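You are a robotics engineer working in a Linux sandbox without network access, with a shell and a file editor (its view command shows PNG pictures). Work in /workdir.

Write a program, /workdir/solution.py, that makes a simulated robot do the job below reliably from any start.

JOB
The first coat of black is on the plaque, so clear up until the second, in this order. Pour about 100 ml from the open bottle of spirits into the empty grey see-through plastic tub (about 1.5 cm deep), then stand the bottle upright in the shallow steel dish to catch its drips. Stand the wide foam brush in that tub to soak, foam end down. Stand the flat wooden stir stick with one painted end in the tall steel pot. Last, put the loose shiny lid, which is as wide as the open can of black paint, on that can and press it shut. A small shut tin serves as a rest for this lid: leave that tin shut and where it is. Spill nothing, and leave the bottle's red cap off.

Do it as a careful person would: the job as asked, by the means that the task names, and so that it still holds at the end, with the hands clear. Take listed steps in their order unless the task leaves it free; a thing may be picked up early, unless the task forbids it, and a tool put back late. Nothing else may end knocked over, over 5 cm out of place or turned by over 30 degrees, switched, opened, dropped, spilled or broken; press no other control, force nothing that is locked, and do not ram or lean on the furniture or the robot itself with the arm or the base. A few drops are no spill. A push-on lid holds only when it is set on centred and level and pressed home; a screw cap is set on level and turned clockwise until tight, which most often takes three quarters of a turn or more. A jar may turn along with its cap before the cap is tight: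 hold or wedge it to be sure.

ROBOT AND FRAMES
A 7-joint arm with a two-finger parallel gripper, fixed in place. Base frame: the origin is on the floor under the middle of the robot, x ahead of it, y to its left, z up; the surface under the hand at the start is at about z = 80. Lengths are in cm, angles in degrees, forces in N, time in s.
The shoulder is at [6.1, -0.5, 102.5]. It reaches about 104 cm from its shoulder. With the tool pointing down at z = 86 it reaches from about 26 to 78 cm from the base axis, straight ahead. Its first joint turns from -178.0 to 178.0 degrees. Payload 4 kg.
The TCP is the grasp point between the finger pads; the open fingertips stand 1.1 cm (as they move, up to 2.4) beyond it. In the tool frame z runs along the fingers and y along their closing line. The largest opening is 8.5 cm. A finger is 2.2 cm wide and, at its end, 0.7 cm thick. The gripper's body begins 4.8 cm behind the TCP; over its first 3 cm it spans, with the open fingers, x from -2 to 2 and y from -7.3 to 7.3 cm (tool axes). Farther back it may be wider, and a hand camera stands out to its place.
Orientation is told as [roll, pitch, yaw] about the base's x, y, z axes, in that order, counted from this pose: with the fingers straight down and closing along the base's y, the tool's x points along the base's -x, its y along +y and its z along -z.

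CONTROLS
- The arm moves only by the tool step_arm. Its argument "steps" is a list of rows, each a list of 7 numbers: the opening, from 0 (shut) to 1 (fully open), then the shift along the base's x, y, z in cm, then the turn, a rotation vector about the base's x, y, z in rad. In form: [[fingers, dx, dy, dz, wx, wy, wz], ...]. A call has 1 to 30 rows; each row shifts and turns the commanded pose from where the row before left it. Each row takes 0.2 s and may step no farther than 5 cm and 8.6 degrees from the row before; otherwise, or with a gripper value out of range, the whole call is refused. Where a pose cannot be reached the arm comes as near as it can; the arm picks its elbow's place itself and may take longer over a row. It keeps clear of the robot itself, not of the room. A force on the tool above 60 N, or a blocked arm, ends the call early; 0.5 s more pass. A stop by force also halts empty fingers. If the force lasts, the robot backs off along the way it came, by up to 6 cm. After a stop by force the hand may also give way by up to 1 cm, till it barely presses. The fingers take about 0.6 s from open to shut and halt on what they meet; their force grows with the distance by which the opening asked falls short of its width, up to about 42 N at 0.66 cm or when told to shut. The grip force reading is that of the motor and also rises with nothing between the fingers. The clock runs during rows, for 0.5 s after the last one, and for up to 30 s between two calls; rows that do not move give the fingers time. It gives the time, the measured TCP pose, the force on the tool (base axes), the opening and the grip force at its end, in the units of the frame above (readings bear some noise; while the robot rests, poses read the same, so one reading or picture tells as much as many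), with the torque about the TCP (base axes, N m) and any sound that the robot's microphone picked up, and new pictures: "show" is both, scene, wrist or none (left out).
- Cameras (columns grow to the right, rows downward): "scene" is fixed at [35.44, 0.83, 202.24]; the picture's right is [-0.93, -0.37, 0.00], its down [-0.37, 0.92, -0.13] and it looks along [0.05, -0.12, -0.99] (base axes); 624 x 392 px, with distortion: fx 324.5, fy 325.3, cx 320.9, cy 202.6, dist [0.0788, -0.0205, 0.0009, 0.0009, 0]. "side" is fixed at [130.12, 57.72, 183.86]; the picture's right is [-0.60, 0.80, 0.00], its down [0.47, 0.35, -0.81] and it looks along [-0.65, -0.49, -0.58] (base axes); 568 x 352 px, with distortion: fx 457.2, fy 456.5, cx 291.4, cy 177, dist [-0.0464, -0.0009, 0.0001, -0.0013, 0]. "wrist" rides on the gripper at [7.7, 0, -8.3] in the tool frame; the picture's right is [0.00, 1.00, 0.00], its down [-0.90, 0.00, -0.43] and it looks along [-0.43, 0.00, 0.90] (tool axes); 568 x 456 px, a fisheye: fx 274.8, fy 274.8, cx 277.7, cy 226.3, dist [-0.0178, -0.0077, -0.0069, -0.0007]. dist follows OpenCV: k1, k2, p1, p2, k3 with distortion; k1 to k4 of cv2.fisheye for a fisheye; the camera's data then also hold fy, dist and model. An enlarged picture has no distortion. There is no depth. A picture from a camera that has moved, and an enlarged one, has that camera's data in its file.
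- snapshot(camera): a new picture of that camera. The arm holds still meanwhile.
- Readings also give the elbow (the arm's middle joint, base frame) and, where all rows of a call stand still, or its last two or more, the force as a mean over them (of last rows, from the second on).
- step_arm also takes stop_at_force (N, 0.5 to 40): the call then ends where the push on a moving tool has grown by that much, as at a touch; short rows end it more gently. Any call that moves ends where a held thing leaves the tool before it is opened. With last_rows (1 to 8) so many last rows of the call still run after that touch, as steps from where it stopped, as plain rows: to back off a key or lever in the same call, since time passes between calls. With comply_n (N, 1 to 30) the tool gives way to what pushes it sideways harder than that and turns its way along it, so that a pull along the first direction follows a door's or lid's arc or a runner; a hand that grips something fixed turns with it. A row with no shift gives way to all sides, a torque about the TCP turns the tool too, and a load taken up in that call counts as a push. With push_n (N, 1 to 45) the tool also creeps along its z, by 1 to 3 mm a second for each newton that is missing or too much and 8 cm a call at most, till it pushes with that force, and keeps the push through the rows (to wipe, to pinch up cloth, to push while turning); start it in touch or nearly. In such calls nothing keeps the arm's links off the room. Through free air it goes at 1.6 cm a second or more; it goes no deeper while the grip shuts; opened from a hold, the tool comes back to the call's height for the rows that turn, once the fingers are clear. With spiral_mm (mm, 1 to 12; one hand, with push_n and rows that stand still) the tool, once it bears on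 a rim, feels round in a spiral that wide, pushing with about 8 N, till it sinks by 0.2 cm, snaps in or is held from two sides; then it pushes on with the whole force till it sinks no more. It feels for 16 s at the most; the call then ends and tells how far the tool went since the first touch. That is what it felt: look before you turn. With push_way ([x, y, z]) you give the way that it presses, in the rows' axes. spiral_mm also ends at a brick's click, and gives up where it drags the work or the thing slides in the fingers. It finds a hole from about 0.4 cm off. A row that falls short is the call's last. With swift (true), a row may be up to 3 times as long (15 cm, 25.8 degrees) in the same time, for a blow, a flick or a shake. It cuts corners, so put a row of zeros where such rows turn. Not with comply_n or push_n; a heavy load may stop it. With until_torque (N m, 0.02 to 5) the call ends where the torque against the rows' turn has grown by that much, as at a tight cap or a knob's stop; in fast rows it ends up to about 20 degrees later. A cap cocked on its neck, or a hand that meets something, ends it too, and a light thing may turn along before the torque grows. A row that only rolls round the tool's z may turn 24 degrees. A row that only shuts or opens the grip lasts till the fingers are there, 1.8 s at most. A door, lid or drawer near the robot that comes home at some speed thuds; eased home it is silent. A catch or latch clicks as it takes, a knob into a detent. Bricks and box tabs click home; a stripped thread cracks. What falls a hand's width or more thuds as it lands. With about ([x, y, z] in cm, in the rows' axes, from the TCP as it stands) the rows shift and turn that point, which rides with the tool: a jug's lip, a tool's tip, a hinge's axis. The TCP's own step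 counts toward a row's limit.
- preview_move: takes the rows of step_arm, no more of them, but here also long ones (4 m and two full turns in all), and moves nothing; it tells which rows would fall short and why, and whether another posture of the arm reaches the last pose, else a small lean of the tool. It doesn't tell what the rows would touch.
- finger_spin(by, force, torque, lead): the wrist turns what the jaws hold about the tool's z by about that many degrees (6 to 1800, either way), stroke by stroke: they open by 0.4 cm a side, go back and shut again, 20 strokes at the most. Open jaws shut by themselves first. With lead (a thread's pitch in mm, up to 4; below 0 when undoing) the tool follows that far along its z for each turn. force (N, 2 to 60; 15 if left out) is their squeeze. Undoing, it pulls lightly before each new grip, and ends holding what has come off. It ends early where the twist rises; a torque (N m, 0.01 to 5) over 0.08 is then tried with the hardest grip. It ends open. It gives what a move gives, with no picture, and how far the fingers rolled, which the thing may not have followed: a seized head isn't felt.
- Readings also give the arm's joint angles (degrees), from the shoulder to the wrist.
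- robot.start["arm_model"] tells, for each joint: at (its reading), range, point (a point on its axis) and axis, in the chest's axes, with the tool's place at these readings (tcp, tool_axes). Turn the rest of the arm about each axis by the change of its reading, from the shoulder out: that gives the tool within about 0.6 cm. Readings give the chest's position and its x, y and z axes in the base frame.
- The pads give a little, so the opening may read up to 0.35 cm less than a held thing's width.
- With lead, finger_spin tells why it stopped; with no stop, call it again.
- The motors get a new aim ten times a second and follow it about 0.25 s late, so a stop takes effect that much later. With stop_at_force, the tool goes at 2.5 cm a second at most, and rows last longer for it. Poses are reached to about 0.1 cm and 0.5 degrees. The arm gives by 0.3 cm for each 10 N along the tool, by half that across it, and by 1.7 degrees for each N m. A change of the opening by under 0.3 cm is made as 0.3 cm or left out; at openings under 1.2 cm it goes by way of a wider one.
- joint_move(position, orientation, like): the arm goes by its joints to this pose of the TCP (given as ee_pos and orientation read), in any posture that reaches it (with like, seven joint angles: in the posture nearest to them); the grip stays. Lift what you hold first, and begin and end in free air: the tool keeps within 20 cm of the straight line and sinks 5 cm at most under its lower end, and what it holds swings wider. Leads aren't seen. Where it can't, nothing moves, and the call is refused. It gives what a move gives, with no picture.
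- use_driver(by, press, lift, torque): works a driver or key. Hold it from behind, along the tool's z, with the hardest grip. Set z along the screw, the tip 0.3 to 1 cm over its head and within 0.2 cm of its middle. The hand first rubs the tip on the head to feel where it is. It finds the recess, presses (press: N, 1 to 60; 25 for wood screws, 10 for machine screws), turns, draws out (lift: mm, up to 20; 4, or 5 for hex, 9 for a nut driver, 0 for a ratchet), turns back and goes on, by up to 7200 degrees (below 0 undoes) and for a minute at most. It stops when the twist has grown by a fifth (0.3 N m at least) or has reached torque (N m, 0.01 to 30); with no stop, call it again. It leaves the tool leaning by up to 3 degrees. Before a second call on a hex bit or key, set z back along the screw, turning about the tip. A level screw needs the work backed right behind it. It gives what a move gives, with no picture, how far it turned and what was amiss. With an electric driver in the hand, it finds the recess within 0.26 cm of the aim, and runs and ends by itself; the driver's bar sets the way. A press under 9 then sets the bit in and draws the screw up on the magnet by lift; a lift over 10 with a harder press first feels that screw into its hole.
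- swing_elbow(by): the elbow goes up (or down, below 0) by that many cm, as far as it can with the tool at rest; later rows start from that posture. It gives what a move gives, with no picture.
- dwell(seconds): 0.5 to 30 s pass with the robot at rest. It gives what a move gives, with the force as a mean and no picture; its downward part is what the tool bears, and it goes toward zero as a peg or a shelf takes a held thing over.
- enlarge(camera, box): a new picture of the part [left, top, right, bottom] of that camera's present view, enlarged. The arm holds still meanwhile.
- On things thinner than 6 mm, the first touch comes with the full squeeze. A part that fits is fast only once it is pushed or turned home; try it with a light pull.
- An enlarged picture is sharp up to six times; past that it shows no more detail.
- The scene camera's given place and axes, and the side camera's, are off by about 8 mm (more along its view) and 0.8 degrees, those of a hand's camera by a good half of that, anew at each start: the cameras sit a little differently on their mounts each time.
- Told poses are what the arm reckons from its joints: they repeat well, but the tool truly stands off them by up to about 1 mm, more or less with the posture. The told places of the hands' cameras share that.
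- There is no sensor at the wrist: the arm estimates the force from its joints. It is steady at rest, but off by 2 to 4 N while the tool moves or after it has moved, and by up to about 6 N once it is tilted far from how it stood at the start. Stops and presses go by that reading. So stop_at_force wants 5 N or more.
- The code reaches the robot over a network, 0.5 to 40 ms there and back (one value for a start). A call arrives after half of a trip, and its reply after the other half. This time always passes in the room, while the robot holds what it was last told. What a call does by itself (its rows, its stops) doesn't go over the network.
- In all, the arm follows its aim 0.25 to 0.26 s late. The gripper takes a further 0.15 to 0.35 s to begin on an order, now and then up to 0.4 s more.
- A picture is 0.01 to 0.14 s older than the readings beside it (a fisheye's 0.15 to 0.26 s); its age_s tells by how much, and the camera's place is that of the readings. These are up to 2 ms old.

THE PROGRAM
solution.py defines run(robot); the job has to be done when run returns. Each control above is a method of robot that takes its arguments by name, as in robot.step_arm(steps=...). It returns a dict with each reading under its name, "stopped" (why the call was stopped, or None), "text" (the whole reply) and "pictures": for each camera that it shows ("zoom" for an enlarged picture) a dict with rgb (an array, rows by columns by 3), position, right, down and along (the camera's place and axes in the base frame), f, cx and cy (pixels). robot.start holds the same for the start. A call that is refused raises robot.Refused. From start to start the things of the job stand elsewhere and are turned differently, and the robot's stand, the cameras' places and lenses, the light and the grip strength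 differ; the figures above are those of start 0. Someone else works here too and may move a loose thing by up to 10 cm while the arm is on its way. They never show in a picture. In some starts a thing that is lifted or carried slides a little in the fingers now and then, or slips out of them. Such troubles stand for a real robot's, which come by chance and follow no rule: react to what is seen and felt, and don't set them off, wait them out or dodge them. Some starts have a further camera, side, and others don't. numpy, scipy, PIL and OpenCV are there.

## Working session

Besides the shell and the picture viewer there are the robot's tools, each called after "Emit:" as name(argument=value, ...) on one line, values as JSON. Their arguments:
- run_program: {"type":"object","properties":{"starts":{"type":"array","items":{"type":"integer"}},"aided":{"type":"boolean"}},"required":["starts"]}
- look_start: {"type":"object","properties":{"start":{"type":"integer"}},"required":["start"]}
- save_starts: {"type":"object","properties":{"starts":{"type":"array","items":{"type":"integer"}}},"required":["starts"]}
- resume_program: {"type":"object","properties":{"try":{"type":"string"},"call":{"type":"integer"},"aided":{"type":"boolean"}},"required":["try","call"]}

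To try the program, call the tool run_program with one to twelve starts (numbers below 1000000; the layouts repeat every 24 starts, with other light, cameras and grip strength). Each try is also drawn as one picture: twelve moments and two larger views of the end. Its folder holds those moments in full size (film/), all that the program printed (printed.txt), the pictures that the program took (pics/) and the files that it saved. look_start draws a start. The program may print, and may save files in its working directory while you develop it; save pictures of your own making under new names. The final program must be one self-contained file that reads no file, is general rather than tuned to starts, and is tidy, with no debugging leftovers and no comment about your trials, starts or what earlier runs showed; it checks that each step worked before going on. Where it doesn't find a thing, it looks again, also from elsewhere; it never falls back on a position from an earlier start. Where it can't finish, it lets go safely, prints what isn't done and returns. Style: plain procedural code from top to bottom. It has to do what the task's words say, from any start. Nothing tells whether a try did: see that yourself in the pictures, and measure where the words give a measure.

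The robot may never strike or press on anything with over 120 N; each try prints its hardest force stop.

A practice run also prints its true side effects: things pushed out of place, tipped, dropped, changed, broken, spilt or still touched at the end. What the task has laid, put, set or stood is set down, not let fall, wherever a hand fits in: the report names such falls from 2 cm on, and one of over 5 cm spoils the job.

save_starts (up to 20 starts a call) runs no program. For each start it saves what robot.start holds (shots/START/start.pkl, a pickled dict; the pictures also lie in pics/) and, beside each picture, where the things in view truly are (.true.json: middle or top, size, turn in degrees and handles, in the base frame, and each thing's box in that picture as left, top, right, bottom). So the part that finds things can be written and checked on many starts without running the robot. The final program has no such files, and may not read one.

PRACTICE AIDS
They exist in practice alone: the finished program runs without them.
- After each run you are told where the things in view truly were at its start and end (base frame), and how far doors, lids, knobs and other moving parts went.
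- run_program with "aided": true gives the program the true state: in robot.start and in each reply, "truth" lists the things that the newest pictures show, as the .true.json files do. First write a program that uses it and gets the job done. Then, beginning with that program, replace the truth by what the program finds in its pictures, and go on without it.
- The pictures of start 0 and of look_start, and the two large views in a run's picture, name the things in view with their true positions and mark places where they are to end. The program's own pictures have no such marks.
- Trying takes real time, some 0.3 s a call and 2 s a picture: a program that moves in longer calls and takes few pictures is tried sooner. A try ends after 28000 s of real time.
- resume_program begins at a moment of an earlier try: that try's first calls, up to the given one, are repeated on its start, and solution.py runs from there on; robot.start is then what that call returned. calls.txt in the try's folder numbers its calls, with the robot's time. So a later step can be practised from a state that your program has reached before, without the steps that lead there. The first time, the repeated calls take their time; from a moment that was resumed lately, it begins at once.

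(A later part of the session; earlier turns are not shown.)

```bash
cd /workdir && cat src/c_1cam.py src/c_2round.py src/c_3find.py
```

```text
# ---------------------------------------------------------------- cameras

# How each camera truly sits on its mount: a shift (cm) and a turn (rad) in its own axes.
mounts = {camera: np.zeros(6) for camera in ("wrist", "scene", "side")}
WRIST_CAMERA = np.array([7.7, 0.0, -8.3])
CORNERS = np.array([(x, y, z) for x in (-1, 1) for y in (-1, 1) for z in (-1, 1)], float)
BALL = 1.1 * np.vstack([CORNERS / np.sqrt(3), np.eye(3), -np.eye(3)])


def project(view, points, mount=None):
    """The pixels at which a view shows these points; those out of its field lie far outside it."""
    mount = mounts[view["camera"]] if mount is None else mount
    local = ((points - view["position"]) @ view["axes"].T - mount[:3]) @ cv2.Rodrigues(mount[3:])[0]
    x, y, z = np.moveaxis(local, -1, 0)
    k, aside = view.get("dist"), np.hypot(x, y) + 1e-9
    angle = np.arctan2(aside, z)
    if view.get("model") == "fisheye":
        scale = angle * np.polyval([*k[::-1], 1.0], angle ** 2) / aside
        x, y = x * scale, y * scale
    else:
        x, y = x / np.maximum(z, 1e-3), y / np.maximum(z, 1e-3)
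        if k is not None:
            r2 = np.minimum(x * x + y * y, 2.0)
            scale = np.polyval([k[4], k[1], k[0], 1.0], r2)
            x, y = (x * scale + 2 * k[2] * x * y + k[3] * (r2 + 2 * x * x),
                    y * scale + 2 * k[3] * x * y + k[2] * (r2 + 2 * y * y))
    pixels = np.stack([view["cx"] + view["f"] * x, view["cy"] + view.get("fy", view["f"]) * y], -1)
    return np.where((angle < 1.45)[..., None], pixels.clip(-5e3, 5e3), -1e4)


def finger_reach(gap):
    """How far the fingertips stand beyond the TCP at this gap."""
    return 2.4 - 5.7 + np.sqrt(5.7 ** 2 - (min(gap, 8.5) / 2 - 0.63) ** 2)


def robot_parts(camera):
    """Sets of points whose hulls cover the parts of the robot that this camera may have in view."""
    tcp, tool = arm["pose"]
    if camera == "wrist":
        half, tip = arm["reply"]["finger_gap"] / 2, finger_reach(arm["reply"]["finger_gap"])
        boxes = [[(0, 0, -9.0, 2.4, 4.2, 2.7)]]
        for side in (-1, 1):
            knuckle = (0, side * (half + 1.8), tip - 5.7, 1.9, 1.5, 0.9)
            boxes += [[(0, side * (half + 0.55), tip - 2.2, 1.3, 0.75, 2.4)],
                      [(0, side * (half + 1.0), tip - 3.6, 1.3, 1.2, 0.9), knuckle],
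                      [knuckle, (0, side * 3.8, -8.5, 2.0, 3.0, 0.9)]]
        return [tcp + np.vstack([CORNERS * box[3:] + box[:3] for box in part]) @ tool.T for part in boxes]
    points = chain(arm["joints"][None])[2][0]
    links = [(points[1], points[3], 6.0), (points[3], points[5], 5.5), (points[5], tcp - 8 * tool[:, 2], 5.0),
             (tcp + tool @ [0, -4, -3], tcp + tool @ [0, 4, -3], 2.8),
             (tcp + tool @ [7, 0, -10], tcp + tool @ [4, 0, -16], 3.5)]
    links += [(point((x, y), 10), np.array([x, y, min(top, 170.0)]), radius) for x, y, radius, top in STAND]
    return [np.vstack([end + BALL * radius for end in ends]) for *ends, radius in links]


def masked(view, parts):
    """The view without what these sets of points cover."""
    clear = view["clear"].copy()
    for part in parts:
        pixels = project(view, part)
        pixels = pixels[pixels[:, 0] > -1e4].astype(np.int32)
        if len(pixels) > 2:
            cv2.fillConvexPoly(clear, cv2.convexHull(pixels), 0.0)
    return dict(view, clear=clear)


def as_view(picture, camera, white=None):
    """A picture with its colours as shares of the table's white, and a mask of where the room shows."""
    rgb = np.asarray(picture["rgb"], np.float32)
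    view = dict(picture, camera=camera, position=np.array(picture["position"], float),
                axes=np.array([picture[key] for key in ("right", "down", "along")], float),
                clear=np.ones(rgb.shape[:2], np.float32))
    if camera == "wrist":
        view["position"] = arm["pose"][0] + arm["pose"][1] @ WRIST_CAMERA
    if view.get("model") == "fisheye":
        rows, columns = np.indices(rgb.shape[:2])
        view["clear"][np.hypot(columns - view["cx"], rows - view["cy"]) > view["f"]] = 0
    view = masked(view, robot_parts(camera))
    if white is None:
        shown = rgb[view["clear"] > 0]
        palest = shown.min(1)
        white = np.median(shown[palest >= np.percentile(palest, 80)], 0)
    return dict(view, white=white, colour=rgb / white)


def sampled(view, points):
    """The colours that a view shows at a grid of points, and whether it shows each of them."""
    pixels = project(view, points).astype(np.float32)
    return (cv2.remap(view["colour"], pixels, None, cv2.INTER_CUBIC, borderMode=cv2.BORDER_REPLICATE).clip(0),
            cv2.remap(view["clear"], pixels, None, cv2.INTER_LINEAR) > 0.99)


def plane(middle, half, step, height):
    """A square grid of points at a height over the table; x grows with the column, y with the row."""
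    offsets = step * np.arange(-round(half / step), round(half / step) + 1)
    return point(middle, height) + np.stack([*np.meshgrid(offsets, offsets), 0 * np.outer(offsets, offsets)], -1)


def ring(place, radius, height, count=72):
    angles = np.linspace(0, 2 * np.pi, count, endpoint=False)
    return point(place, height) + radius * np.stack([np.cos(angles), np.sin(angles), 0 * angles], -1)


# ---------------------------------------------------------------- seeing round things

# The circles (radius, height, side) that each shows: all round (0), on the near side (1) or the far one (-1).
CIRCLES = {"turntable": [(13.15, 7.2, 0), (12.15, 7.5, 0)],
           "dish": [(7.4, 4.03, 0)],
           "bottle": [(3.78, 13.75, 0), (3.72, 1.75, 1), (1.7, 21.65, 0), (1.33, 24.1, 0)],
           "can": [(5.42, 10.8, -1), (5.35, 8.9, 1), (4.22, 10.8, 0)],
           "pot": [(3.87, 10.5, 0), (3.9, 0.0, 1)],
           "tub": [(4.97, 9.45, 0), (4.95, 0.2, 1)],
           "lid": [(5.1, 8.13, 0), (4.5, 8.15, 0)],
           "cap": [(1.72, 2.1, 0)]}
WALLS = {"bottle": (3.78, 2.0, 13.7), "can": (5.35, 0.5, 10.8), "pot": (3.88, 0.0, 10.5), "tub": (4.95, 0.5, 9.4)}


def edge_field(colour, shown, blur, power):
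    """For each pixel the edge's strength, as a vector at twice the angle of its normal."""
    soft = cv2.GaussianBlur(np.sqrt(colour + 0.02), (0, 0), blur)
    slopes = (cv2.Sobel(soft, cv2.CV_32F, 1, 0) + 1j * cv2.Sobel(soft, cv2.CV_32F, 0, 1)) * (blur / 3.2)
    field = (slopes ** 2).mean(2) / ((np.abs(slopes) ** 2).mean(2) + 0.03 ** 2) ** power
    field *= cv2.erode(shown.astype(np.uint8), np.ones((5, 5), np.uint8))
    return np.dstack([field.real, field.imag]).astype(np.float32)


def stencil(starts, ends, half):
    """A template for edge_field, made from short strokes given in pixels about its middle."""
    strokes = (ends - starts) @ [1, 1j]
    values = -strokes ** 2 / (np.abs(strokes) + 1e-9)
    columns, rows = (np.rint((starts + ends) / 2).astype(int) + half).clip(0, 2 * half).T
    template = np.zeros((2 * half + 1, 2 * half + 1, 2), np.float32)
    np.add.at(template, (rows, columns), np.column_stack([values.real, values.imag]))
    return template / float(np.abs(values).sum())


def outline(circles, wall, place, eye):
    """Short strokes (their starts and ends) along the edges that a round thing shows to an eye."""
    lines = []
    for radius, height, side in circles:
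        points = ring(place, radius, height, int(radius * 80))
        facing = ((points - point(place, height)) * (eye - points)).sum(1)
        lines.append(np.stack([points, np.roll(points, 1, 0)])[:, side * facing >= 0])
    if wall and apart(eye, place) > wall[0] + 1:
        spread = np.degrees(np.arccos(wall[0] / apart(eye, place)))
        for side in (-1, 1):
            foot = point(place, 0) + wall[0] * level(heading_of(eye[:2] - place) + side * spread)
            points = foot + np.outer(np.arange(wall[1], wall[2], 0.08), UP)
            lines.append(np.stack([points[:-1], points[1:]]))
    return np.concatenate(lines, 1)


def eye_of(view):
    return view["position"] + mounts[view["camera"]][:3] @ view["axes"]


def peak_of(scores):
    """The column and row of the highest score, between pixels; None if it lies on the border."""
    row, column = np.unravel_index(scores.argmax(), scores.shape)
    if not (0 < row < scores.shape[0] - 1 and 0 < column < scores.shape[1] - 1):
        return None
    triples = np.array([scores[row, column - 1:column + 2], scores[row - 1:row + 2, column]])
    return np.array([column, row]) + 0.5 * (triples @ [-1, 0, 1]) / (triples @ [-1, 2, -1] + 1e-12)


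def sighting(view, name, place, reach, circles=None):
    """Slide a thing's outline over a view, within reach of its place. Gives the best fit, or None."""
    eye, step = eye_of(view), 0.07
    height = (circles or CIRCLES[name])[0][1]
    middle = point(place, height)
    ahead, distance = unit(middle - eye), np.linalg.norm(middle - eye)
    across = unit(np.cross(ahead, view["axes"][1]))
    sides = np.array([across, np.cross(ahead, across)])
    strokes = outline(circles or CIRCLES[name], None if circles else WALLS.get(name), place, eye) - eye
    if (strokes @ ahead).min() < 0.3 * distance or ahead @ view["axes"][2] < 0.3 or ahead[2] > -0.33:
        return None
    strokes = strokes @ sides.T * (distance / step / (strokes @ ahead))[..., None]
    half, slide = int(np.abs(strokes).max()) + 1, int(reach / step) + 1
    offsets = step * np.arange(-half - slide, half + slide + 1)
    colour, shown = sampled(view, middle + np.stack(np.meshgrid(offsets, offsets), -1) @ sides)
    template = stencil(*strokes, half)
    share = float((np.linalg.norm(template, axis=2) * shown[slide:-slide, slide:-slide]).sum())
    if share < 0.5:
        return None
    grain = distance / view["f"]
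    field = edge_field(colour, shown, max(1.2, 0.4 * grain / step), 0.75)
    scores = cv2.matchTemplate(field, template, cv2.TM_CCORR)
    peak = peak_of(scores)
    if peak is None:
        return None
    return {"view": {key: value for key, value in view.items() if key not in ("rgb", "colour", "clear")},
            "name": name, "height": height, "score": float(scores.max()) / share, "share": share, "grain": grain,
            "pixel": project(view, middle + (peak - slide) * step @ sides),
            "doubt": np.hypot(0.3, 0.05 / grain) / share}


# The colours that each shows: kind, inner and outer radius, height, and the share of it to expect there.
LOOKS = {"turntable": [("wood", 12.0, 13.0, 7.2, 0.7)],
         "dish": [("grey", 5.5, 7.0, 4.0, 0.4)],
         "bottle": [("blue", 3.3, 4.1, 13.2, 0.25), ("red", 1.2, 2.0, 21.7, 0.2),
                    ("pale", 4.5, 8.0, 0.0, 0.3)],
         "can": [("black", 0.0, 5.2, 10.8, 0.5)],
         "pot": [("dark", 0.0, 3.4, 10.5, 0.7)],
         "tub": [("grey", 0.0, 4.5, 9.45, 0.8), ("even", 0.0, 4.0, 9.45, 0.8)],
         "lid": [("bright", 0.0, 4.0, 8.1, 0.15), ("uneven", 2.5, 4.4, 8.1, 0.5)],
         "cap": [("red", 0.0, 1.3, 2.1, 0.8), ("pale", 2.5, 4.0, 0.0, 0.4)]}
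GREYS = {"black": (-9, 0.22), "dark": (0.04, 0.45), "grey": (0.33, 0.78), "pale": (0.6, 9), "bright": (0.8, 9)}
# The least likeness at which each counts as found, and the least score of an outline that clearly fits.
LIKELY = {"turntable": 0.45, "dish": 0.45, "bottle": 0.12, "can": 0.5, "pot": 0.5, "tub": 0.42, "lid": 0.42, "cap": 0.4}
CLEAR = {"dish": 0.18, "bottle": 0.12, "can": 0.2, "pot": 0.18, "tub": 0.14, "lid": 0.18}
COARSE = 0.3


def between(values, low, high):
    """From 0 at low to 1 at high."""
    return np.clip((values - low) / (high - low), 0.0, 1.0)


def tint(colour, kind):
    """How much each pixel is of this kind, from 0 to 1."""
    red, green, blue = cv2.split(colour)
    grey = (red + green + blue) / 3
    if kind == "red":
        return between((red - np.maximum(green, blue)) / (red + 0.1), 0.1, 0.35)
    if kind == "blue":
        return between((blue - red) / (blue + 0.1), 0.12, 0.3)
    if kind == "warm":
        return between((red - blue) / (red + 0.1), 0.1, 0.22) * between(green / (red + 0.01), 0.5, 0.6)
    if kind == "wood":
        return tint(colour, "warm") * between((green - blue) / (red + 0.01), 0.56, 0.48)
    if kind == "pale wood":
        return between(red - blue, 0.03, 0.2) * between((red - blue) / (red + 0.1), 0.55, 0.45)
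    if kind in ("even", "uneven"):
        range_ = cv2.morphologyEx(cv2.blur(grey, (2, 2)), cv2.MORPH_GRADIENT, np.ones((3, 3), np.uint8))
        return between(range_, *((0.09, 0.05) if kind == "even" else (0.05, 0.09)))
    low, high = GREYS[kind]
    plain = between((np.abs(red - green) + np.abs(green - blue)) / (grey + 0.15), 0.35, 0.25)
    return plain * between(grey, low - 0.04, low + 0.04) * between(grey, high + 0.04, high - 0.04)


def likeness(view, name, middle, half):
    """Maps of how well the thing would fit at each place about the middle, and of how well that shows."""
    radius, height, _ = CIRCLES[name][0]
    grid = plane(middle, half, COARSE, height)
    colour, shown = sampled(view, grid)
    size = int(radius / COARSE) + 2
    circle = ring((0, 0), radius / COARSE, 0, 400)[:, :2]
    template = stencil(circle, np.roll(circle, 1, 0), size)
    field = edge_field(colour, shown, 1.0, 1.0)
    edges = sum(cv2.filter2D(field[..., k], -1, template[..., k]) for k in (0, 1))
    share = cv2.filter2D(shown.astype(np.float32), -1, np.linalg.norm(template, axis=2))
    score = edges / np.maximum(share, 0.6)
    distances = COARSE * np.hypot(*(np.indices(template.shape[:2]) - size))
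    for kind, inner, outer, at, expected in LOOKS[name]:
        if abs(at - height) > 0.1:
            colour, shown = sampled(view, plane(middle, half, COARSE, at))
        band = ((distances >= inner) & (distances <= outer)).astype(np.float32)
        found, room = cv2.split(cv2.filter2D(np.dstack([tint(colour, kind) * shown, shown]), -1, band / band.sum()))
        score *= 0.25 + 0.75 * np.minimum(found / np.maximum(room, 0.3) / expected, 1.0)
    rays = eye_of(view) - grid
    return score, between(share, 0.45, 0.9) * between(rays[..., 2] / np.linalg.norm(rays, axis=2), 0.3, 0.7)


def search(views, name, middle, half, slack):
    """The places about the middle where the views best agree on the thing, with their scores."""
    total, weights = 0.0, 0.3
    for view in views:
        score, weight = likeness(view, name, middle, half)
        size = 2 * round(slack * (1 if view["camera"] == "wrist" else 2) / COARSE) + 1
        spread = cv2.dilate(score, cv2.getStructuringElement(cv2.MORPH_ELLIPSE, (size, size)))
        total, weights = total + weight * cv2.GaussianBlur(spread, (0, 0), size / 5), weights + weight
    scores = total / weights
    peaks = (scores == ndimage.maximum_filter(scores, 15)) & (scores > 0.05)
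    places = plane(middle, half, COARSE, 0)[peaks][:, :2]
    return sorted(zip(scores[peaks], places), key=lambda pair: -pair[0])


def misfit(sight, place, mount=None):
    return (project(sight["view"], point(place, sight["height"]), mount) - sight["pixel"]) / sight["doubt"]


def softened(errors):
    """Rows of errors, with the large ones counting for less."""
    return (errors / (1 + (errors ** 2).sum(1, keepdims=True) / 4) ** 0.35).ravel()


def place_from(sights, near):
    """The place that best fits these sightings of one thing."""
    return optimize.least_squares(lambda place: softened(np.array([misfit(sight, place) for sight in sights])), near).x


def pinned(views, name, place, reach):
    """Fit a thing's outline to the views, from within reach of a place. Gives the place and the sightings."""
    sights = []
    for reach in (reach, 0.6):
        sights = [sighting(view, name, place, reach) for view in views]
        sights = [sight for sight in sights if sight and sight["score"] > 0.6 * CLEAR[name]]
        if not sights:
            break
        place = place_from(sights, place)
    return place, sights


def evidence(sights):
    """How surely these sightings show the thing: above 1 is sure."""
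    shares = [sight["share"] for sight in sights]
    return sum(sight["score"] / CLEAR[sight["name"]] * share for sight, share in zip(sights, shares)) / (sum(shares) + 0.15)


def is_free(name, place):
    """Whether the thing could stand there, clear of the other round things."""
    mates = {name, {"lid": "tin", "bottle": "dish", "dish": "bottle"}.get(name)}
    return all(apart(place, things[other]) > 0.7 * (CIRCLES[name][0][0] + radius)
               for other, (radius, _) in BULK.items() if other in things and other not in mates)


def spotted(views, name):
    """The place and the sightings of a round thing, where it stood or a little way off; None if not seen."""
    last = things[name]
    moved = [place for score, place in search(views, name, last, 20, 0.3)
             if score > 0.6 * LIKELY[name] and apart(place, last) < 14 and is_free(name, place)]
    fits = [pinned(views, name, last, 0.6)] + [pinned(views, name, place, 3.0) for place in moved[:2]]
    best = max(fits, key=lambda fit: evidence(fit[1]) * (1.0 if apart(fit[0], last) < 0.7 else 0.85))
    return best if evidence(best[1]) > 1 else None


def calibrate(sights, places):
    """Fit the cameras' mounts and the things' places to the sightings. Gives the places."""
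    spread = np.array([0.35, 0.35, 0.8, 0.007, 0.007, 0.005]) * np.array([[1.0], [1.7], [1.7]])

    def unpacked(values):
        return dict(zip(mounts, values[:18].reshape(3, 6) * spread)), dict(zip(places, values[18:].reshape(-1, 2)))

    def misfits(values):
        fits, spots = unpacked(values)
        errors = [misfit(sight, spots[sight["name"]], fits[sight["view"]["camera"]]) for sight in sights]
        return np.concatenate([softened(np.array(errors)), values[:18]])

    first = np.concatenate([(np.array(list(mounts.values())) / spread).ravel(), *places.values()])
    fits, spots = unpacked(optimize.least_squares(misfits, first, max_nfev=25, ftol=1e-4).x)
    mounts.update(fits)
    return spots
```

```bash
cd /workdir && cat src/c_4long.py src/c_5held.py src/d_bottle.py src/d_stand.py src/d_lid.py
```

```text
# ---------------------------------------------------------------- seeing the brush and the stick

# Along each, from its middle: where the bare wood begins and ends, and where the black part ends;
# half the width of the wood and of the black part; the height and the rise (cm per cm) as it lies.
BARS = {"brush": {"from": -9.2, "to": 5.3, "tip": 11.8, "half": 0.55, "broad": 3.7, "height": 0.8, "rise": 0.03},
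        "stick": {"from": -15.0, "to": 6.5, "tip": 15.0, "half": 1.3, "broad": 1.3, "height": 0.3, "rise": 0.0}}
BAR_SHOWS = 0.33   # the least score of a pose that fits


def standing_parts():
    return [np.vstack([ring(things[name], radius, at, 12) for at in (0, height)])
            for name, (radius, height) in BULK.items() if name in things and name != "cap"]


def table_maps(views, middle, half):
    """Maps of the table's pale wood, warm colours, black and any wood, as the views show it together."""
    grid, total, weights = plane(middle, half, COARSE, 0.5), 0.0, 1e-3
    for view in views:
        colour, shown = sampled(masked(view, standing_parts()), grid)
        rays = eye_of(view) - grid
        distance = np.linalg.norm(rays, axis=2)
        weight = (shown * np.minimum(view["f"] * rays[..., 2] / distance ** 2, 6.0) ** 2)[..., None]
        kinds = [tint(colour, "pale wood"), tint(colour, "warm"), between(colour.max(2), 0.6, 0.35), tint(colour, "wood")]
        total, weights = total + weight * np.dstack(kinds), weights + weight
    return (total / weights).astype(np.float32)


def bar_search(maps, name, middle):
    """The best score, middle and direction for the brush or stick lying on the table."""
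    bar = BARS[name]
    spots = np.argwhere(cv2.blur(maps[..., 0], (2, 2)) - 0.5 * cv2.blur(maps[..., 1], (21, 21)) > 0.25)[:, ::-1]
    if not len(spots):
        return 0.0, None, None
    spots = spots[::len(spots) // 5000 + 1].astype(np.float32)
    centre = (bar["from"] + bar["to"]) / 2
    wood, black = np.linspace(bar["from"] + 0.5, bar["to"] - 0.5, 12), np.linspace(bar["to"] + 1, bar["tip"] - 1, 4)
    inner, outer = bar["half"] - 0.5, bar["half"] + 0.8
    probes = [[(s, t) for s in lengths for t in widths] for lengths, widths in (
        (wood, (-inner, inner)), (wood, (outer,)), (wood, (-outer,)),
        (black, (0.7 - bar["broad"], bar["broad"] - 0.7)), ((bar["from"] - 1, bar["to"] + 1), (-inner, inner)))]
    best = 0.0, None, None
    for heading in range(0, 360, 3):
        axes = np.array([level(heading), level(heading + 90)])[:, :2]
        inside, left, right, tip, ends = (
            cv2.remap(maps, spots[:, None] + ((np.array(part) - [centre, 0]) @ axes / COARSE).astype(np.float32),
                      None, cv2.INTER_LINEAR).mean(1) for part in probes)
        scores = (inside[:, 0] - np.maximum(left[:, 1], right[:, 1]) - 0.3 * ends[:, 0]) * (0.3 + 0.7 * tip[:, 2])
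        if scores.max() > best[0]:
            place = middle + (spots[scores.argmax()] - len(maps) // 2) * COARSE - centre * axes[0]
            best = float(scores.max()), point(place, bar["height"]), unit(level(heading) + bar["rise"] * UP)
    return best


def bar_scores(view, wood, name, middles, alongs, flat):
    """For each pose of the brush or stick: how well its wood stands out in a view, and how much shows."""
    bar = BARS[name]
    across = np.cross(alongs, flat if name == "stick" else eye_of(view) - middles)
    across /= np.linalg.norm(across, axis=1, keepdims=True) + 1e-9
    edges = [(s, side * bar["half"], 0, side) for s in np.linspace(bar["from"] + 0.6, bar["to"] - 0.6, 12)
             for side in (-1, 1)]
    edges += [(bar[end], t * bar["half"], way, 0) for end, way in (("from", -1), ("to", 1)) for t in (-0.4, 0, 0.4)]
    edges = np.array(edges)
    probes = edges[:, :2] + np.array([[-0.12, -0.3, -0.5], [0.12, 0.3, 0.5]])[..., None, None] * edges[:, 2:]
    points = middles[:, None] + probes.reshape(-1, 2) @ np.stack([alongs, across], 1)
    values, shown = (part.reshape(len(middles), 2, -1) for part in sampled(dict(view, colour=wood), points))
    steps, shown = values[:, 0] - values[:, 1], shown.all(1)
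    lopsided = np.abs(steps[:, 0:24:2] - steps[:, 1:24:2]) * shown[:, 0:24:2] * shown[:, 1:24:2]
    return (steps * shown).mean(1) - lopsided.sum(1) / 50, shown.mean(1)


def best_amounts(scores, count):
    """The best score of a row of amounts, each usually within 1 or so, and that row."""
    chance = np.random.default_rng(0)
    mean, spread = np.zeros(count), np.eye(count)
    for _ in range(12):
        amounts = chance.multivariate_normal(mean, spread, 400)
        found = scores(amounts)
        best = np.argsort(0.002 * (amounts ** 2).sum(1) - found)[:40]
        mean, spread = amounts[best].mean(0), 1.5 * np.cov(amounts[best].T)
    return float(found[best].mean()), mean


def bar_fit(views, name, middle, along, moves, flat=UP):
    """Fit the pose of the brush or stick to the views. Gives the score, the middle and the direction.

    Each row of moves is a way in which it may be off: a shift of its middle and one of its direction.
    """
    views = [view for view in views
             if bar_scores(view, view["clear"], name, middle[None], along[None], flat)[1][0] > 0.25]
    if not views:
        return 0.0, middle, along
    woods = [tint(view["colour"], "pale wood") for view in views]
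    weights = [min(view["f"] / np.linalg.norm(eye_of(view) - middle), 15.0) for view in views]

    def posed(amounts):
        changes = amounts @ moves
        alongs = along + changes[:, 3:]
        return middle + changes[:, :3], alongs / np.linalg.norm(alongs, axis=1, keepdims=True)

    def scores(amounts):
        found, shown = sum(weight * np.array(bar_scores(view, wood, name, *posed(amounts), flat))
                           for view, wood, weight in zip(views, woods, weights))
        return found / np.maximum(shown, 0.5 * sum(weights))

    score, amounts = best_amounts(scores, len(moves))
    return score, *(part[0] for part in posed(amounts[None]))


def free_moves(along, across, slide, aside, swing, heave, tilt):
    """Moves for bar_fit: shifts along, across and square to both, and turns to the last two sides."""
    square, none = np.cross(along, across), np.zeros(3)
    return np.array([np.concatenate(pair) for pair in (
        (slide * along, none), (aside * across, none), (none, swing * across),
        (heave * square, none), (none, tilt * square))])


def bar_anyhow(views, name, near):
    """Fit the brush or stick in any pose near a place, from where the views agree on wood. Gives what bar_fit gives."""
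    bar, grid = BARS[name], np.vstack([plane(near, 25, 0.5, height) for height in np.arange(0.5, 27, 0.5)])
    woods = [dict(view, colour=tint(view["colour"], "pale wood")) for view in views]
    found, shown = sum(np.array([values * seen, seen]) for values, seen in (sampled(view, grid) for view in woods))
    agreed = (found / (shown + 0.7)).reshape(-1, grid.shape[1], grid.shape[1])
    agreed -= ndimage.grey_opening(agreed, (1, *[int(4 * bar["half"]) + 2] * 2))
    spots = grid[(agreed.reshape(shown.shape) > 0.4) & (shown > 1)]
    ends = np.random.default_rng(0).choice(spots, (2, 200000)) if len(spots) else np.zeros((2, 0, 3))
    lengths = np.linalg.norm(ends[1] - ends[0], axis=1) / (bar["to"] - bar["from"])
    ends = ends[:, (lengths > 0.55) & (lengths < 1.05)]
    if not ends.size:
        return 0.0, None, None
    cells = (np.linspace(*ends, 12) - grid[0, 0]).T[::-1] / 0.5
    filled = ndimage.map_coordinates(agreed, cells, order=0)
    ends = ends[:, np.argsort(-np.minimum(filled, 0.6).sum(1))[:3000]]
    ends = np.concatenate([ends, ends[::-1]], 1)
    alongs = (ends[1] - ends[0]) / np.linalg.norm(ends[1] - ends[0], axis=1, keepdims=True)
    middles = ends[0] - bar["from"] * alongs
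    found, shown = sum(np.array(bar_scores(view, view["colour"], name, middles, alongs, UP)) for view in woods)
    tips = middles[:, None] + alongs[:, None] * np.linspace(bar["to"] + 1, bar["tip"] - 1, 4)[:, None]
    dark = np.mean([between(sampled(view, tips)[0].max(2), 0.7, 0.35).mean(1) for view in views], 0)
    best = np.argmax(found / (shown + 1) * (0.5 + dark) * (tips[:, -1, 2] > TABLE - 1) * (alongs[:, 2] < 0.7))
    moves = free_moves(alongs[best], unit(np.cross(UP, alongs[best] + 1e-6)), 1.0, 0.3, 0.04, 0.4, 0.05)
    return bar_fit(views, name, middles[best], alongs[best], moves)


def boards_in(maps, middle):
    """Low cylinders that cover the boards and plaques in the table's maps."""
    wide = cv2.morphologyEx((maps[..., 3] > 0.5).astype(np.uint8), cv2.MORPH_CLOSE, np.ones((5, 5), np.uint8))
    depth = ndimage.distance_transform_edt(ndimage.binary_fill_holes(wide)) * COARSE
    grid, cylinders = plane(middle, len(maps) // 2 * COARSE, COARSE, 0)[..., :2], []
    depth[np.linalg.norm(grid - arm["shoulder"][:2], axis=2) > 85] = 0
    while depth.max() > 2.0 and len(cylinders) < 10:
        centre, radius = grid.reshape(-1, 2)[depth.argmax()], depth.max()
        cylinders.append((*centre, radius + 0.5, TABLE + 4.0))
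        depth[np.linalg.norm(grid - centre, axis=2) < radius + 0.5] = 0
    return cylinders


# ---------------------------------------------------------------- seeing the bottle in the hand, and the liquid

def grip_height(view, last):
    """How high on the bottle the fingers are, by its label's top and its neck's ring; None if these don't show."""
    red, _, blue = cv2.split(view["colour"])
    marks = np.dstack([between((blue - red) / (blue + 0.1), 0.08, 0.5), tint(view["colour"], "red")])
    (label, top, _), _, (neck, collar, _), _ = CIRCLES["bottle"]
    circles = [(label, top + way * step) for way in (-1, 1) for step in (0.06, 0.2, 0.6)] + [(neck, collar)]
    probes = np.vstack([ring((0, 0), radius, height - top - TABLE, 36) for radius, height in circles])
    upright = arm["pose"][1] @ aimed(0, BOTTLE_DIP).T

    def scores(amounts):
        leans = Rotation.from_rotvec(np.outer(0.04 * amounts[:, 3], [0, 1, 0])).as_matrix()
        points = probes @ leans + (amounts[:, None, :3] * [0.3, 0.1, 2.0] + (top - last) * UP)
        pixels = project(view, arm["pose"][0] + points @ upright.T).astype(np.float32)
        values = cv2.remap(marks, pixels, None, cv2.INTER_LINEAR).reshape(len(amounts), 7, -1, 2).mean(2)
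        return (values[:, :3, 0] - values[:, 3:6, 0]).mean(1) + 0.2 * values[:, 6, 1]

    score, amounts = best_amounts(scores, 4)
    print("  hold", round(score, 2), amounts * [0.3, 0.1, -2, 2.3] + [0, 0, last, 0])  # DEV
    return last - 2.0 * amounts[2] if score > 0.15 else None


def liquid_line(view, expected):
    """The height of the liquid's dark line on the tub's far wall, near the one expected; None if it doesn't show."""
    place, sights = pinned([view], "tub", things["tub"], 0.8)
    radius, rim, _ = CIRCLES["tub"][0]
    eye, heights = eye_of(view), np.arange(0.5, 4.5, 0.03)
    wall = np.array([point(place, 0) + (radius - 0.2) * level(heading_of(place - eye[:2]) + angle) for angle in range(-50, 51)])
    wall = wall + heights[:, None, None] * UP
    colour, shown = sampled(view, wall)
    mouth = wall + (eye - wall) * (TABLE + rim - wall[..., 2:]) / (eye[2] - wall[..., 2:])
    shown &= np.linalg.norm(mouth[..., :2] - place, axis=2) < radius - 0.4
    steps = ndimage.gaussian_filter(np.log(colour.mean(2) + 0.05), (2, 3), order=(1, 0))
    strength = (np.tanh(steps / 0.015) * shown).sum(1).clip(0) / np.maximum(shown.sum(1), 40)
    best = np.argmax(strength * np.exp(-((heights - expected - 0.15) / 1.3) ** 2))
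    if not sights or strength[best] < 0.3:
        return None
    return float(np.average(heights, weights=strength ** 3 * (np.abs(heights - heights[best]) < 0.6)))


# ---------------------------------------------------------------- ways to handle the bottle

BOTTLE_GRIP = 8.5       # how high on the bottle the fingers take it
BOTTLE_DIP = 12.0
CARRY = 12.5            # how high the bottle's foot is carried
# By tilt: the height of the bottle's mouth over the table, and how far it stays short of the tub's middle.
POUR_TILTS = [0, 30, 50, 65, 78, 90, 110]
POUR_HEIGHTS = [36.8, 32.0, 25.5, 20.0, 15.5, 13.6, 12.6]
POUR_SHORT = [12.0, 6.0, 3.0, 1.8, 1.5, 1.2, 1.2]


def bottle_load(grip):
    """Balls that cover the bottle when it is held this high."""
    return np.array([(*(aimed(0, BOTTLE_DIP).T @ UP * (height - grip)), radius) for height, radius
                     in ((3.0, 4.3), (6.5, 4.2), (10.5, 4.2), (14.5, 4.0), (19, 2.8), (23, 1.9))])


def bottle_grips(*_):
    options = []
    for offset in range(-105, 106, 15):
        hold = point(things["bottle"], BOTTLE_GRIP), aimed(bearing(things["bottle"]) + offset, BOTTLE_DIP)
        ready = shifted(backed(hold, 11), 2 * UP)
        above = shifted(ready, 10 * UP)
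        lifted = shifted(hold, CARRY * UP)
        options.append({"hold": hold, "ready": ready, "lifted": lifted, "held": BOTTLE_GRIP, "legs": [
            leg([above] + line(above, ready), OPEN_FINGERS),
            leg(line(ready, hold) + line(hold, lifted), OPEN_FINGERS, ["bottle", "dish"])]})
    return options


def pour_pose(heading, side, grip, tilt):
    """The pose that tilts the bottle to one side of the heading, with its mouth over the tub."""
    tilted = turn(level(heading), -side * tilt)
    mouth = (point(things["tub"], np.interp(tilt, POUR_TILTS, POUR_HEIGHTS))
             - level(heading + 90 * side) * np.interp(tilt, POUR_TILTS, POUR_SHORT))
    return mouth - tilted @ UP * (BULK["bottle"][1] - grip), tilted @ aimed(heading, BOTTLE_DIP)


def pours(start, grip):
    options, balls = [], np.vstack([OPEN_FINGERS, bottle_load(grip)])
    for heading in bearing(things["tub"]) + np.arange(-105, 106, 15):
        for side in (-1, 1):
            tilting = [pour_pose(heading, side, grip, tilt) for tilt in range(0, 101, 10)]
            options += [{"heading": heading, "side": side, "cost": rise / 10,
                         "legs": [leg(carried(start, tilting[0], rise), balls, ["bottle"]),
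                                  leg(tilting[1:] + tilting[-2::-1], balls, ["bottle", "tub"])]}
                        for rise in (0, 7)]
    return options


def bottle_stands(start, grip):
    options, balls = [], np.vstack([OPEN_FINGERS, bottle_load(grip)])
    for offset in range(-150, 151, 15):
        stood = point(things["dish"], 0.4 + grip), aimed(bearing(things["dish"]) + offset, BOTTLE_DIP)
        above, clear = (point(stood[0], CARRY + grip), stood[1]), backed(stood, 8)
        options += [{"stood": stood, "above": above, "cost": rise / 10, "legs": [
            leg(carried(start, above, rise), balls, ["bottle"]),
            leg(line(above, stood) + line(stood, clear), OPEN_FINGERS, ["bottle", "dish"])]} for rise in (0, 7)]
    return options


# ---------------------------------------------------------------- ways to handle the brush and the stick

# "holds" (along it, from its middle) and "dips" are the ways to grip it. The fingers are opened to "around"
# and asked to shut to "squeeze". It is stood with its tip "aside" of the vessel's middle, leaning by "lean",
# and then settles at a slant of about "slant".
LONG = {"brush": {"around": 4.0, "squeeze": 0.0, "holds": (-4, -6.5, -2.5), "dips": (55, 70, 90),
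                  "into": "tub", "aside": 0.0, "lean": 9.0, "slant": 37.0},
        "stick": {"around": 4.2, "squeeze": 2.2, "holds": (-4, -2, -6, -8, 0, -10, -12, 1.5), "dips": (90, 75),
                  "into": "pot", "aside": 0.8, "lean": 12.0, "slant": 33.0}}
FLOOR = 0.3   # the height of the floor of the tub and of the pot
LIFT = 14.0   # how high the brush and the stick are carried
# Ways to carry them: the point about which the butt is raised (0: the fingers, 1: the tip), the shares of the time
# at which it has arrived and at which the raising begins, and how far the way bulges to the left and upwards.
CARRIES = [(1, 0.6, 0.55, 0, 0), (1, 0.6, 0.55, -14, 0), (1, 0.6, 0.55, 14, 0), (1, 0.7, 0.2, 0, 0),
           (0, 1.0, 0.55, 0, 0), (0, 1.0, 0.55, -14, 0), (0, 1.0, 0.55, 14, 0), (0, 1.0, 0.2, 0, 0), (0, 1.0, 0.4, 0, 12)]
COMPASS = np.array([level(heading)[:2] for heading in range(0, 360, 10)])


def finger_balls(gap):
    return SHUT_FINGERS[[0, 0, 1, 2]] + np.outer([1, -1, 0.7, -0.7], [0, gap / 2, 0, 0])


def lowest_corner(axes, gap):
    """From the TCP to the lowest edge of the fingertips."""
    return finger_reach(gap) * axes[:, 2] - 1.1 * axes[:, 0] * np.sign(np.round(axes[2, 0], 2))


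def long_grips(name, anywhere, *_):
    """Options to take the brush or stick so that it can be stood or, with anywhere, by any part of its bare wood."""
    shape, middle, along = LONG[name], things[name]["middle"], things[name]["along"]
    holds = sorted(np.arange(BARS[name]["from"] + 1, BARS[name]["to"] - 1, 1.5), key=abs) if anywhere else shape["holds"]
    fingers, options = finger_balls(shape["around"]), []
    for rank, where in enumerate(holds):
        for steepness, dip in enumerate((90, 70, 110, 55, 125, 40, 140) if anywhere else shape["dips"]):
            for roll in (0, 180):
                axes, spot = aimed(heading_of(along), dip, roll), middle + along * where
                depth = max(spot[2] - TABLE - 1.3, 0.0)
                hold = point(spot, depth + 0.1) - lowest_corner(axes, 2 * BARS[name]["half"]), axes
                ready, lifted = shifted(hold, 10 * UP), shifted(hold, LIFT * UP)
                options.append({"hold": hold, "ready": ready, "lifted": lifted, "on table": depth == 0,
                                "cost": 0.3 * rank + 0.8 * steepness + roll / 400,
                                "held": {"middle": axes.T @ (middle - hold[0]), "along": axes.T @ along},
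                                "legs": [leg([lifted, ready], fingers, [name]),
                                         leg(line(ready, hold) + line(hold, lifted), fingers, [name, "boards", "table"])]})
    return options


def long_load(name, held):
    bar = BARS[name]
    return np.array([(*(held["middle"] + held["along"] * s), bar["broad"] + 0.5 if s > bar["to"] else 1.6)
                     for s in np.linspace(bar["from"] + 1, bar["tip"] - 1.5, 9)])


def leaning(name, heading, slant):
    """The middle and the direction of the brush or stick where it leans on its vessel's rim."""
    radius, height, _ = CIRCLES[LONG[name]["into"]][0]
    rim = point(things[LONG[name]["into"]], height) + level(heading) * (radius - 0.5)
    along = turn(level(heading + 90), slant) @ -UP
    return rim + along * ((height - FLOOR) / -along[2] - BARS[name]["tip"]), along


def bar_cylinders(name, middle, along):
    """Cylinders that cover the brush or stick."""
    spots = middle + np.outer(np.linspace(BARS[name]["from"] + 1, BARS[name]["to"], 4), along)
    return [(x, y, 2.8, z + (1.5 if z > TABLE + 3 else 0.5)) for x, y, z in spots]


def fall_risk(name, poses, held):
    """How badly the held thing would fall on this way: onto other things, off the bench, or beside its vessel."""
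    tcps, tools = (np.array(part) for part in zip(*poses))
    middles, alongs, vessel = tcps + tools @ held["middle"], tools @ held["along"], things[LONG[name]["into"]]
    names, cylinders = obstacles()
    others = cylinders[[other not in ("table", "stand", name) for other in names]]
    gaps = np.linalg.norm(middles[:, None, :2] - others[:, :2], axis=2) - others[:, 2]
    beyond = (middles[:, :2] @ COMPASS.T - (others[:, :2] @ COMPASS.T).max(0)).max(1)
    astray = between(np.linalg.norm((middles + BARS[name]["tip"] * alongs)[:, :2] - vessel, axis=1), 1, 4)
    mishaps = 0.15 + np.exp(-gaps.min(1).clip(0) / 4) + between(beyond, -10, 10) + 2 * np.abs(alongs[:, 2])
    return float((mishaps * (0.3 + 0.7 * astray)) @ (middles[:, 2] - TABLE) / 20)


def long_carries(start, end, tip):
    """Ways to carry a long thing to the end with its tip kept low, turning it first and raising its butt last."""
    yaw = wrapped(heading_of(end[1][:, 1]) - heading_of(start[1][:, 1]))
    lying = turn(UP, yaw) @ start[1]
    spin = turn_between(lying, end[1])
    first, last = [(tcp + tool @ tip)[2] for tcp, tool in (start, end)]
    for pivot, arrival, delay, bulge, rise in CARRIES:
        shift = end[0] + pivot * (end[1] - lying) @ tip - start[0]
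        count = int(max((np.linalg.norm(shift[:2]) + abs(bulge) + 2 * rise) / arrival / 6, abs(yaw) / arrival / 15,
                        np.linalg.norm(spin) / (1 - delay) / 0.25)) + 1
        share = np.arange(1, count + 1)[:, None] / count
        gone = between(share, 0, arrival)
        raised = Rotation.from_rotvec(between(share, delay, 1) * spin).as_matrix() @ lying
        tools = Rotation.from_rotvec((between(share, 0, 0.8 * arrival) - 1) * np.radians(yaw) * UP).as_matrix() @ raised
        tcps = (start[0] + gone * shift - pivot * (raised - lying) @ tip
                + np.sin(np.pi * gone) * bulge * level(heading_of(shift) + 90))
        tcps[:, 2] = np.interp(share[:, 0], [0, 0.2, 0.8, 1], [first, first + rise, last + rise, last]) - tools[:, 2] @ tip
        yield list(zip(tcps, tools))


def long_lays(name, start, held):
    """Options to lay the held thing down nearby, where there is room round it."""
    balls, options = np.vstack([SHUT_FINGERS, long_load(name, held)]), []
    for shift in [distance * level(heading) for distance in (10, 17) for heading in range(0, 360, 30)]:
        over, laid = shifted(start, shift), shifted(start, shift - LIFT * UP)
        options.append({"laid": laid, "cost": 3 * fall_risk(name, [over], held), "legs": [
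            leg(line(start, over), balls, [name, LONG[name]["into"]]), leg([laid], balls + [0, 0, 0, 1], [name, "table"])]})
    return options


def long_stands(name, start, held):
    """Options to stand the held thing in its vessel, leaning away from the hand or towards it."""
    shape, vessel = LONG[name], things[LONG[name]["into"]]
    own = [held["along"], unit(np.cross(held["along"], np.cross([0, 1, 0], held["along"])))]
    tip, balls = held["middle"] + BARS[name]["tip"] * held["along"], np.vstack([SHUT_FINGERS, long_load(name, held)])
    later = [things["lid"], things["can"], (things["lid"] + things["can"]) / 2,
             things["lid"] - 15 * level(bearing(things["lid"]))[:2], things["can"] - 15 * level(bearing(things["can"]))[:2]]
    if name == "brush":
        later += [things["stick"]["middle"] + things["stick"]["along"] * s for s in (-9, -4)]
    options = []
    for heading in range(0, 360, 15):
        across = level(heading + 90)
        down = turn(across, shape["lean"]) @ -UP
        butt = bar_cylinders(name, *leaning(name, heading, shape["slant"]))[0]
        crowding = sum(np.exp(-apart(butt, place) / 8) for place in later)
        for side in (-1, 1):
            axes = Rotation.align_vectors([down, side * across], own)[0].as_matrix()
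            stood = point(vessel, FLOOR) + level(heading) * shape["aside"] - axes @ tip, axes
            above = shifted(stood, (BULK[shape["into"]][1] + 3.0) * UP)
            towards_hand = axes[:, 2] @ level(heading) < 0
            letting_go = leg(line(above, stood) + line(stood, backed(stood, 7)), finger_balls(shape["around"] + 1), [name])
            options += [{"stood": stood, "above": above, "heading": heading,
                         "cost": 4 * crowding + 0.8 * towards_hand + 0.3 * fall_risk(name, way, held),
                         "legs": [leg(way, balls, [name, shape["into"]]), letting_go]}
                        for way in long_carries(start, above, tip)]
    return options


# ---------------------------------------------------------------- ways to handle the lid

LID_RADIUS = 5.15
LID_REST = 7.85         # the height of the lid's middle on the tin
LID_HALF = 0.35         # half its thickness
CAN_TOP, CAN_SEAT = 10.9, 10.5   # the heights of the can's lip and of the seat within it
LID_BITE = 1.15         # how far the fingertips reach over the lid's edge
LID_GAP = 2.6           # how wide the fingers open to take it
LID_LOOSE = 2.0         # and to let it go


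def lid_load(held):
    return np.array([(*(held + 3.2 * np.array([np.cos(a), 0, np.sin(a)])), 2.3) for a in np.radians(range(0, 360, 60))])


def lid_grips(*_):
    options, beyond = [], LID_RADIUS - LID_BITE + finger_reach(2 * LID_HALF)
    for offset in range(-165, 166, 10):
        for roll in (-90, 90):
            axes = aimed(bearing(things["lid"]) + offset, 0, roll)
            hold = backed((point(things["lid"], LID_REST), axes), beyond)
            ready = backed(hold, 4)
            above, lifted = shifted(ready, 10 * UP), shifted(hold, 6 * UP)
            options.append({"hold": hold, "ready": ready, "lifted": lifted, "held": np.array([0, 0, beyond]), "legs": [
                leg([above] + line(above, ready), SHUT_FINGERS),
                leg(line(ready, hold) + line(hold, lifted), SHUT_FINGERS, ["lid", "tin"])]})
    return options


def lid_sets(start, held):
    """Options to set the lid's far edge on the can's seat and to let its near edge slide off the lower finger.

    The opened hand tips down, so that the finger is a ramp and does not drag the lid away. It nudges
    the lid up to the far lip, draws back, and pushes the near edge off the lip.
    """
    options, balls = [], np.vstack([SHUT_FINGERS, lid_load(held)])
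    for heading in bearing(things["can"]) + np.arange(-90, 91, 15):
        ahead, roll, over = level(heading), -90 * np.sign(start[1][2, 1]), aimed(heading, 14)[:, 0]
        axes, tipping = aimed(heading, 14, roll), turn(level(heading + 90), 26)
        far_edge = point(things["can"], CAN_SEAT + 0.1) + (LID_RADIUS - 0.45) * ahead
        middle = far_edge - LID_RADIUS * axes[:, 2] + LID_HALF * over
        laid, near_edge = (middle - axes @ held, axes), middle - LID_RADIUS * axes[:, 2] - LID_LOOSE / 2 * over
        tipped = near_edge + tipping @ (laid[0] - near_edge), tipping @ axes
        tip = tipping @ (finger_reach(LID_LOOSE) * axes[:, 2] - LID_LOOSE / 2 * over)
        pushed = point(things["can"], CAN_TOP + 0.7) - (LID_RADIUS - 0.3) * ahead - tip, tipped[1]
        freeing = [tipped, shifted(tipped, 0.8 * ahead), shifted(tipped, 0.3 * UP - 3 * ahead),
                   shifted(pushed, -2 * ahead), pushed, backed(pushed, 3)]
        above, level_axes = shifted(laid, 2.5 * UP), aimed(heading, 0, roll)
        beside = point(things["can"], CAN_TOP + 5) - 11 * ahead - level_axes @ held, level_axes
        options += [{"laid": laid, "above": above, "freeing": freeing, "cost": rise / 20, "legs": [
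            leg(carried(start, beside, rise), balls, ["lid", "tin"]),
            leg(line(beside, above), balls, ["lid", "can"]),
            leg(line(laid, tipped) + freeing[1:], SHUT_FINGERS, ["lid", "can"])]} for rise in (1, 11, 21)]
    return options


def lid_presses(sweep, *_):
    """Options to set the shut fingertips on the middle of the lid.

    With sweep they first circle in on its edge, to push it off the can's lip wherever it rests on that.
    """
    options = []
    for dip in (90, 70, 55, 40):
        for offset in range(-90, 91, 30):
            axes = aimed(bearing(things["can"]) + offset, dip)
            touch = point(things["can"], CAN_SEAT + 2 * LID_HALF) - lowest_corner(axes, 0), axes
            circling = [shifted(touch, 0.08 * UP + max(9 - angle / 200, LID_RADIUS + 0.4) * level(angle))
                        for angle in range(0, 1081, 15)]
            way = [shifted(circling[0], 3 * UP), *circling, shifted(circling[-1], 3 * UP)] if sweep else []
            above = shifted(touch, 12 * UP)
            options.append({"touch": touch, "above": above, "way": way, "cost": abs(dip - 70) / 20, "legs": [
                leg([above], SHUT_FINGERS),
                leg(line(above, touch) + way[1:26:2], SHUT_FINGERS, ["can", "lid"])]})
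    return options
```

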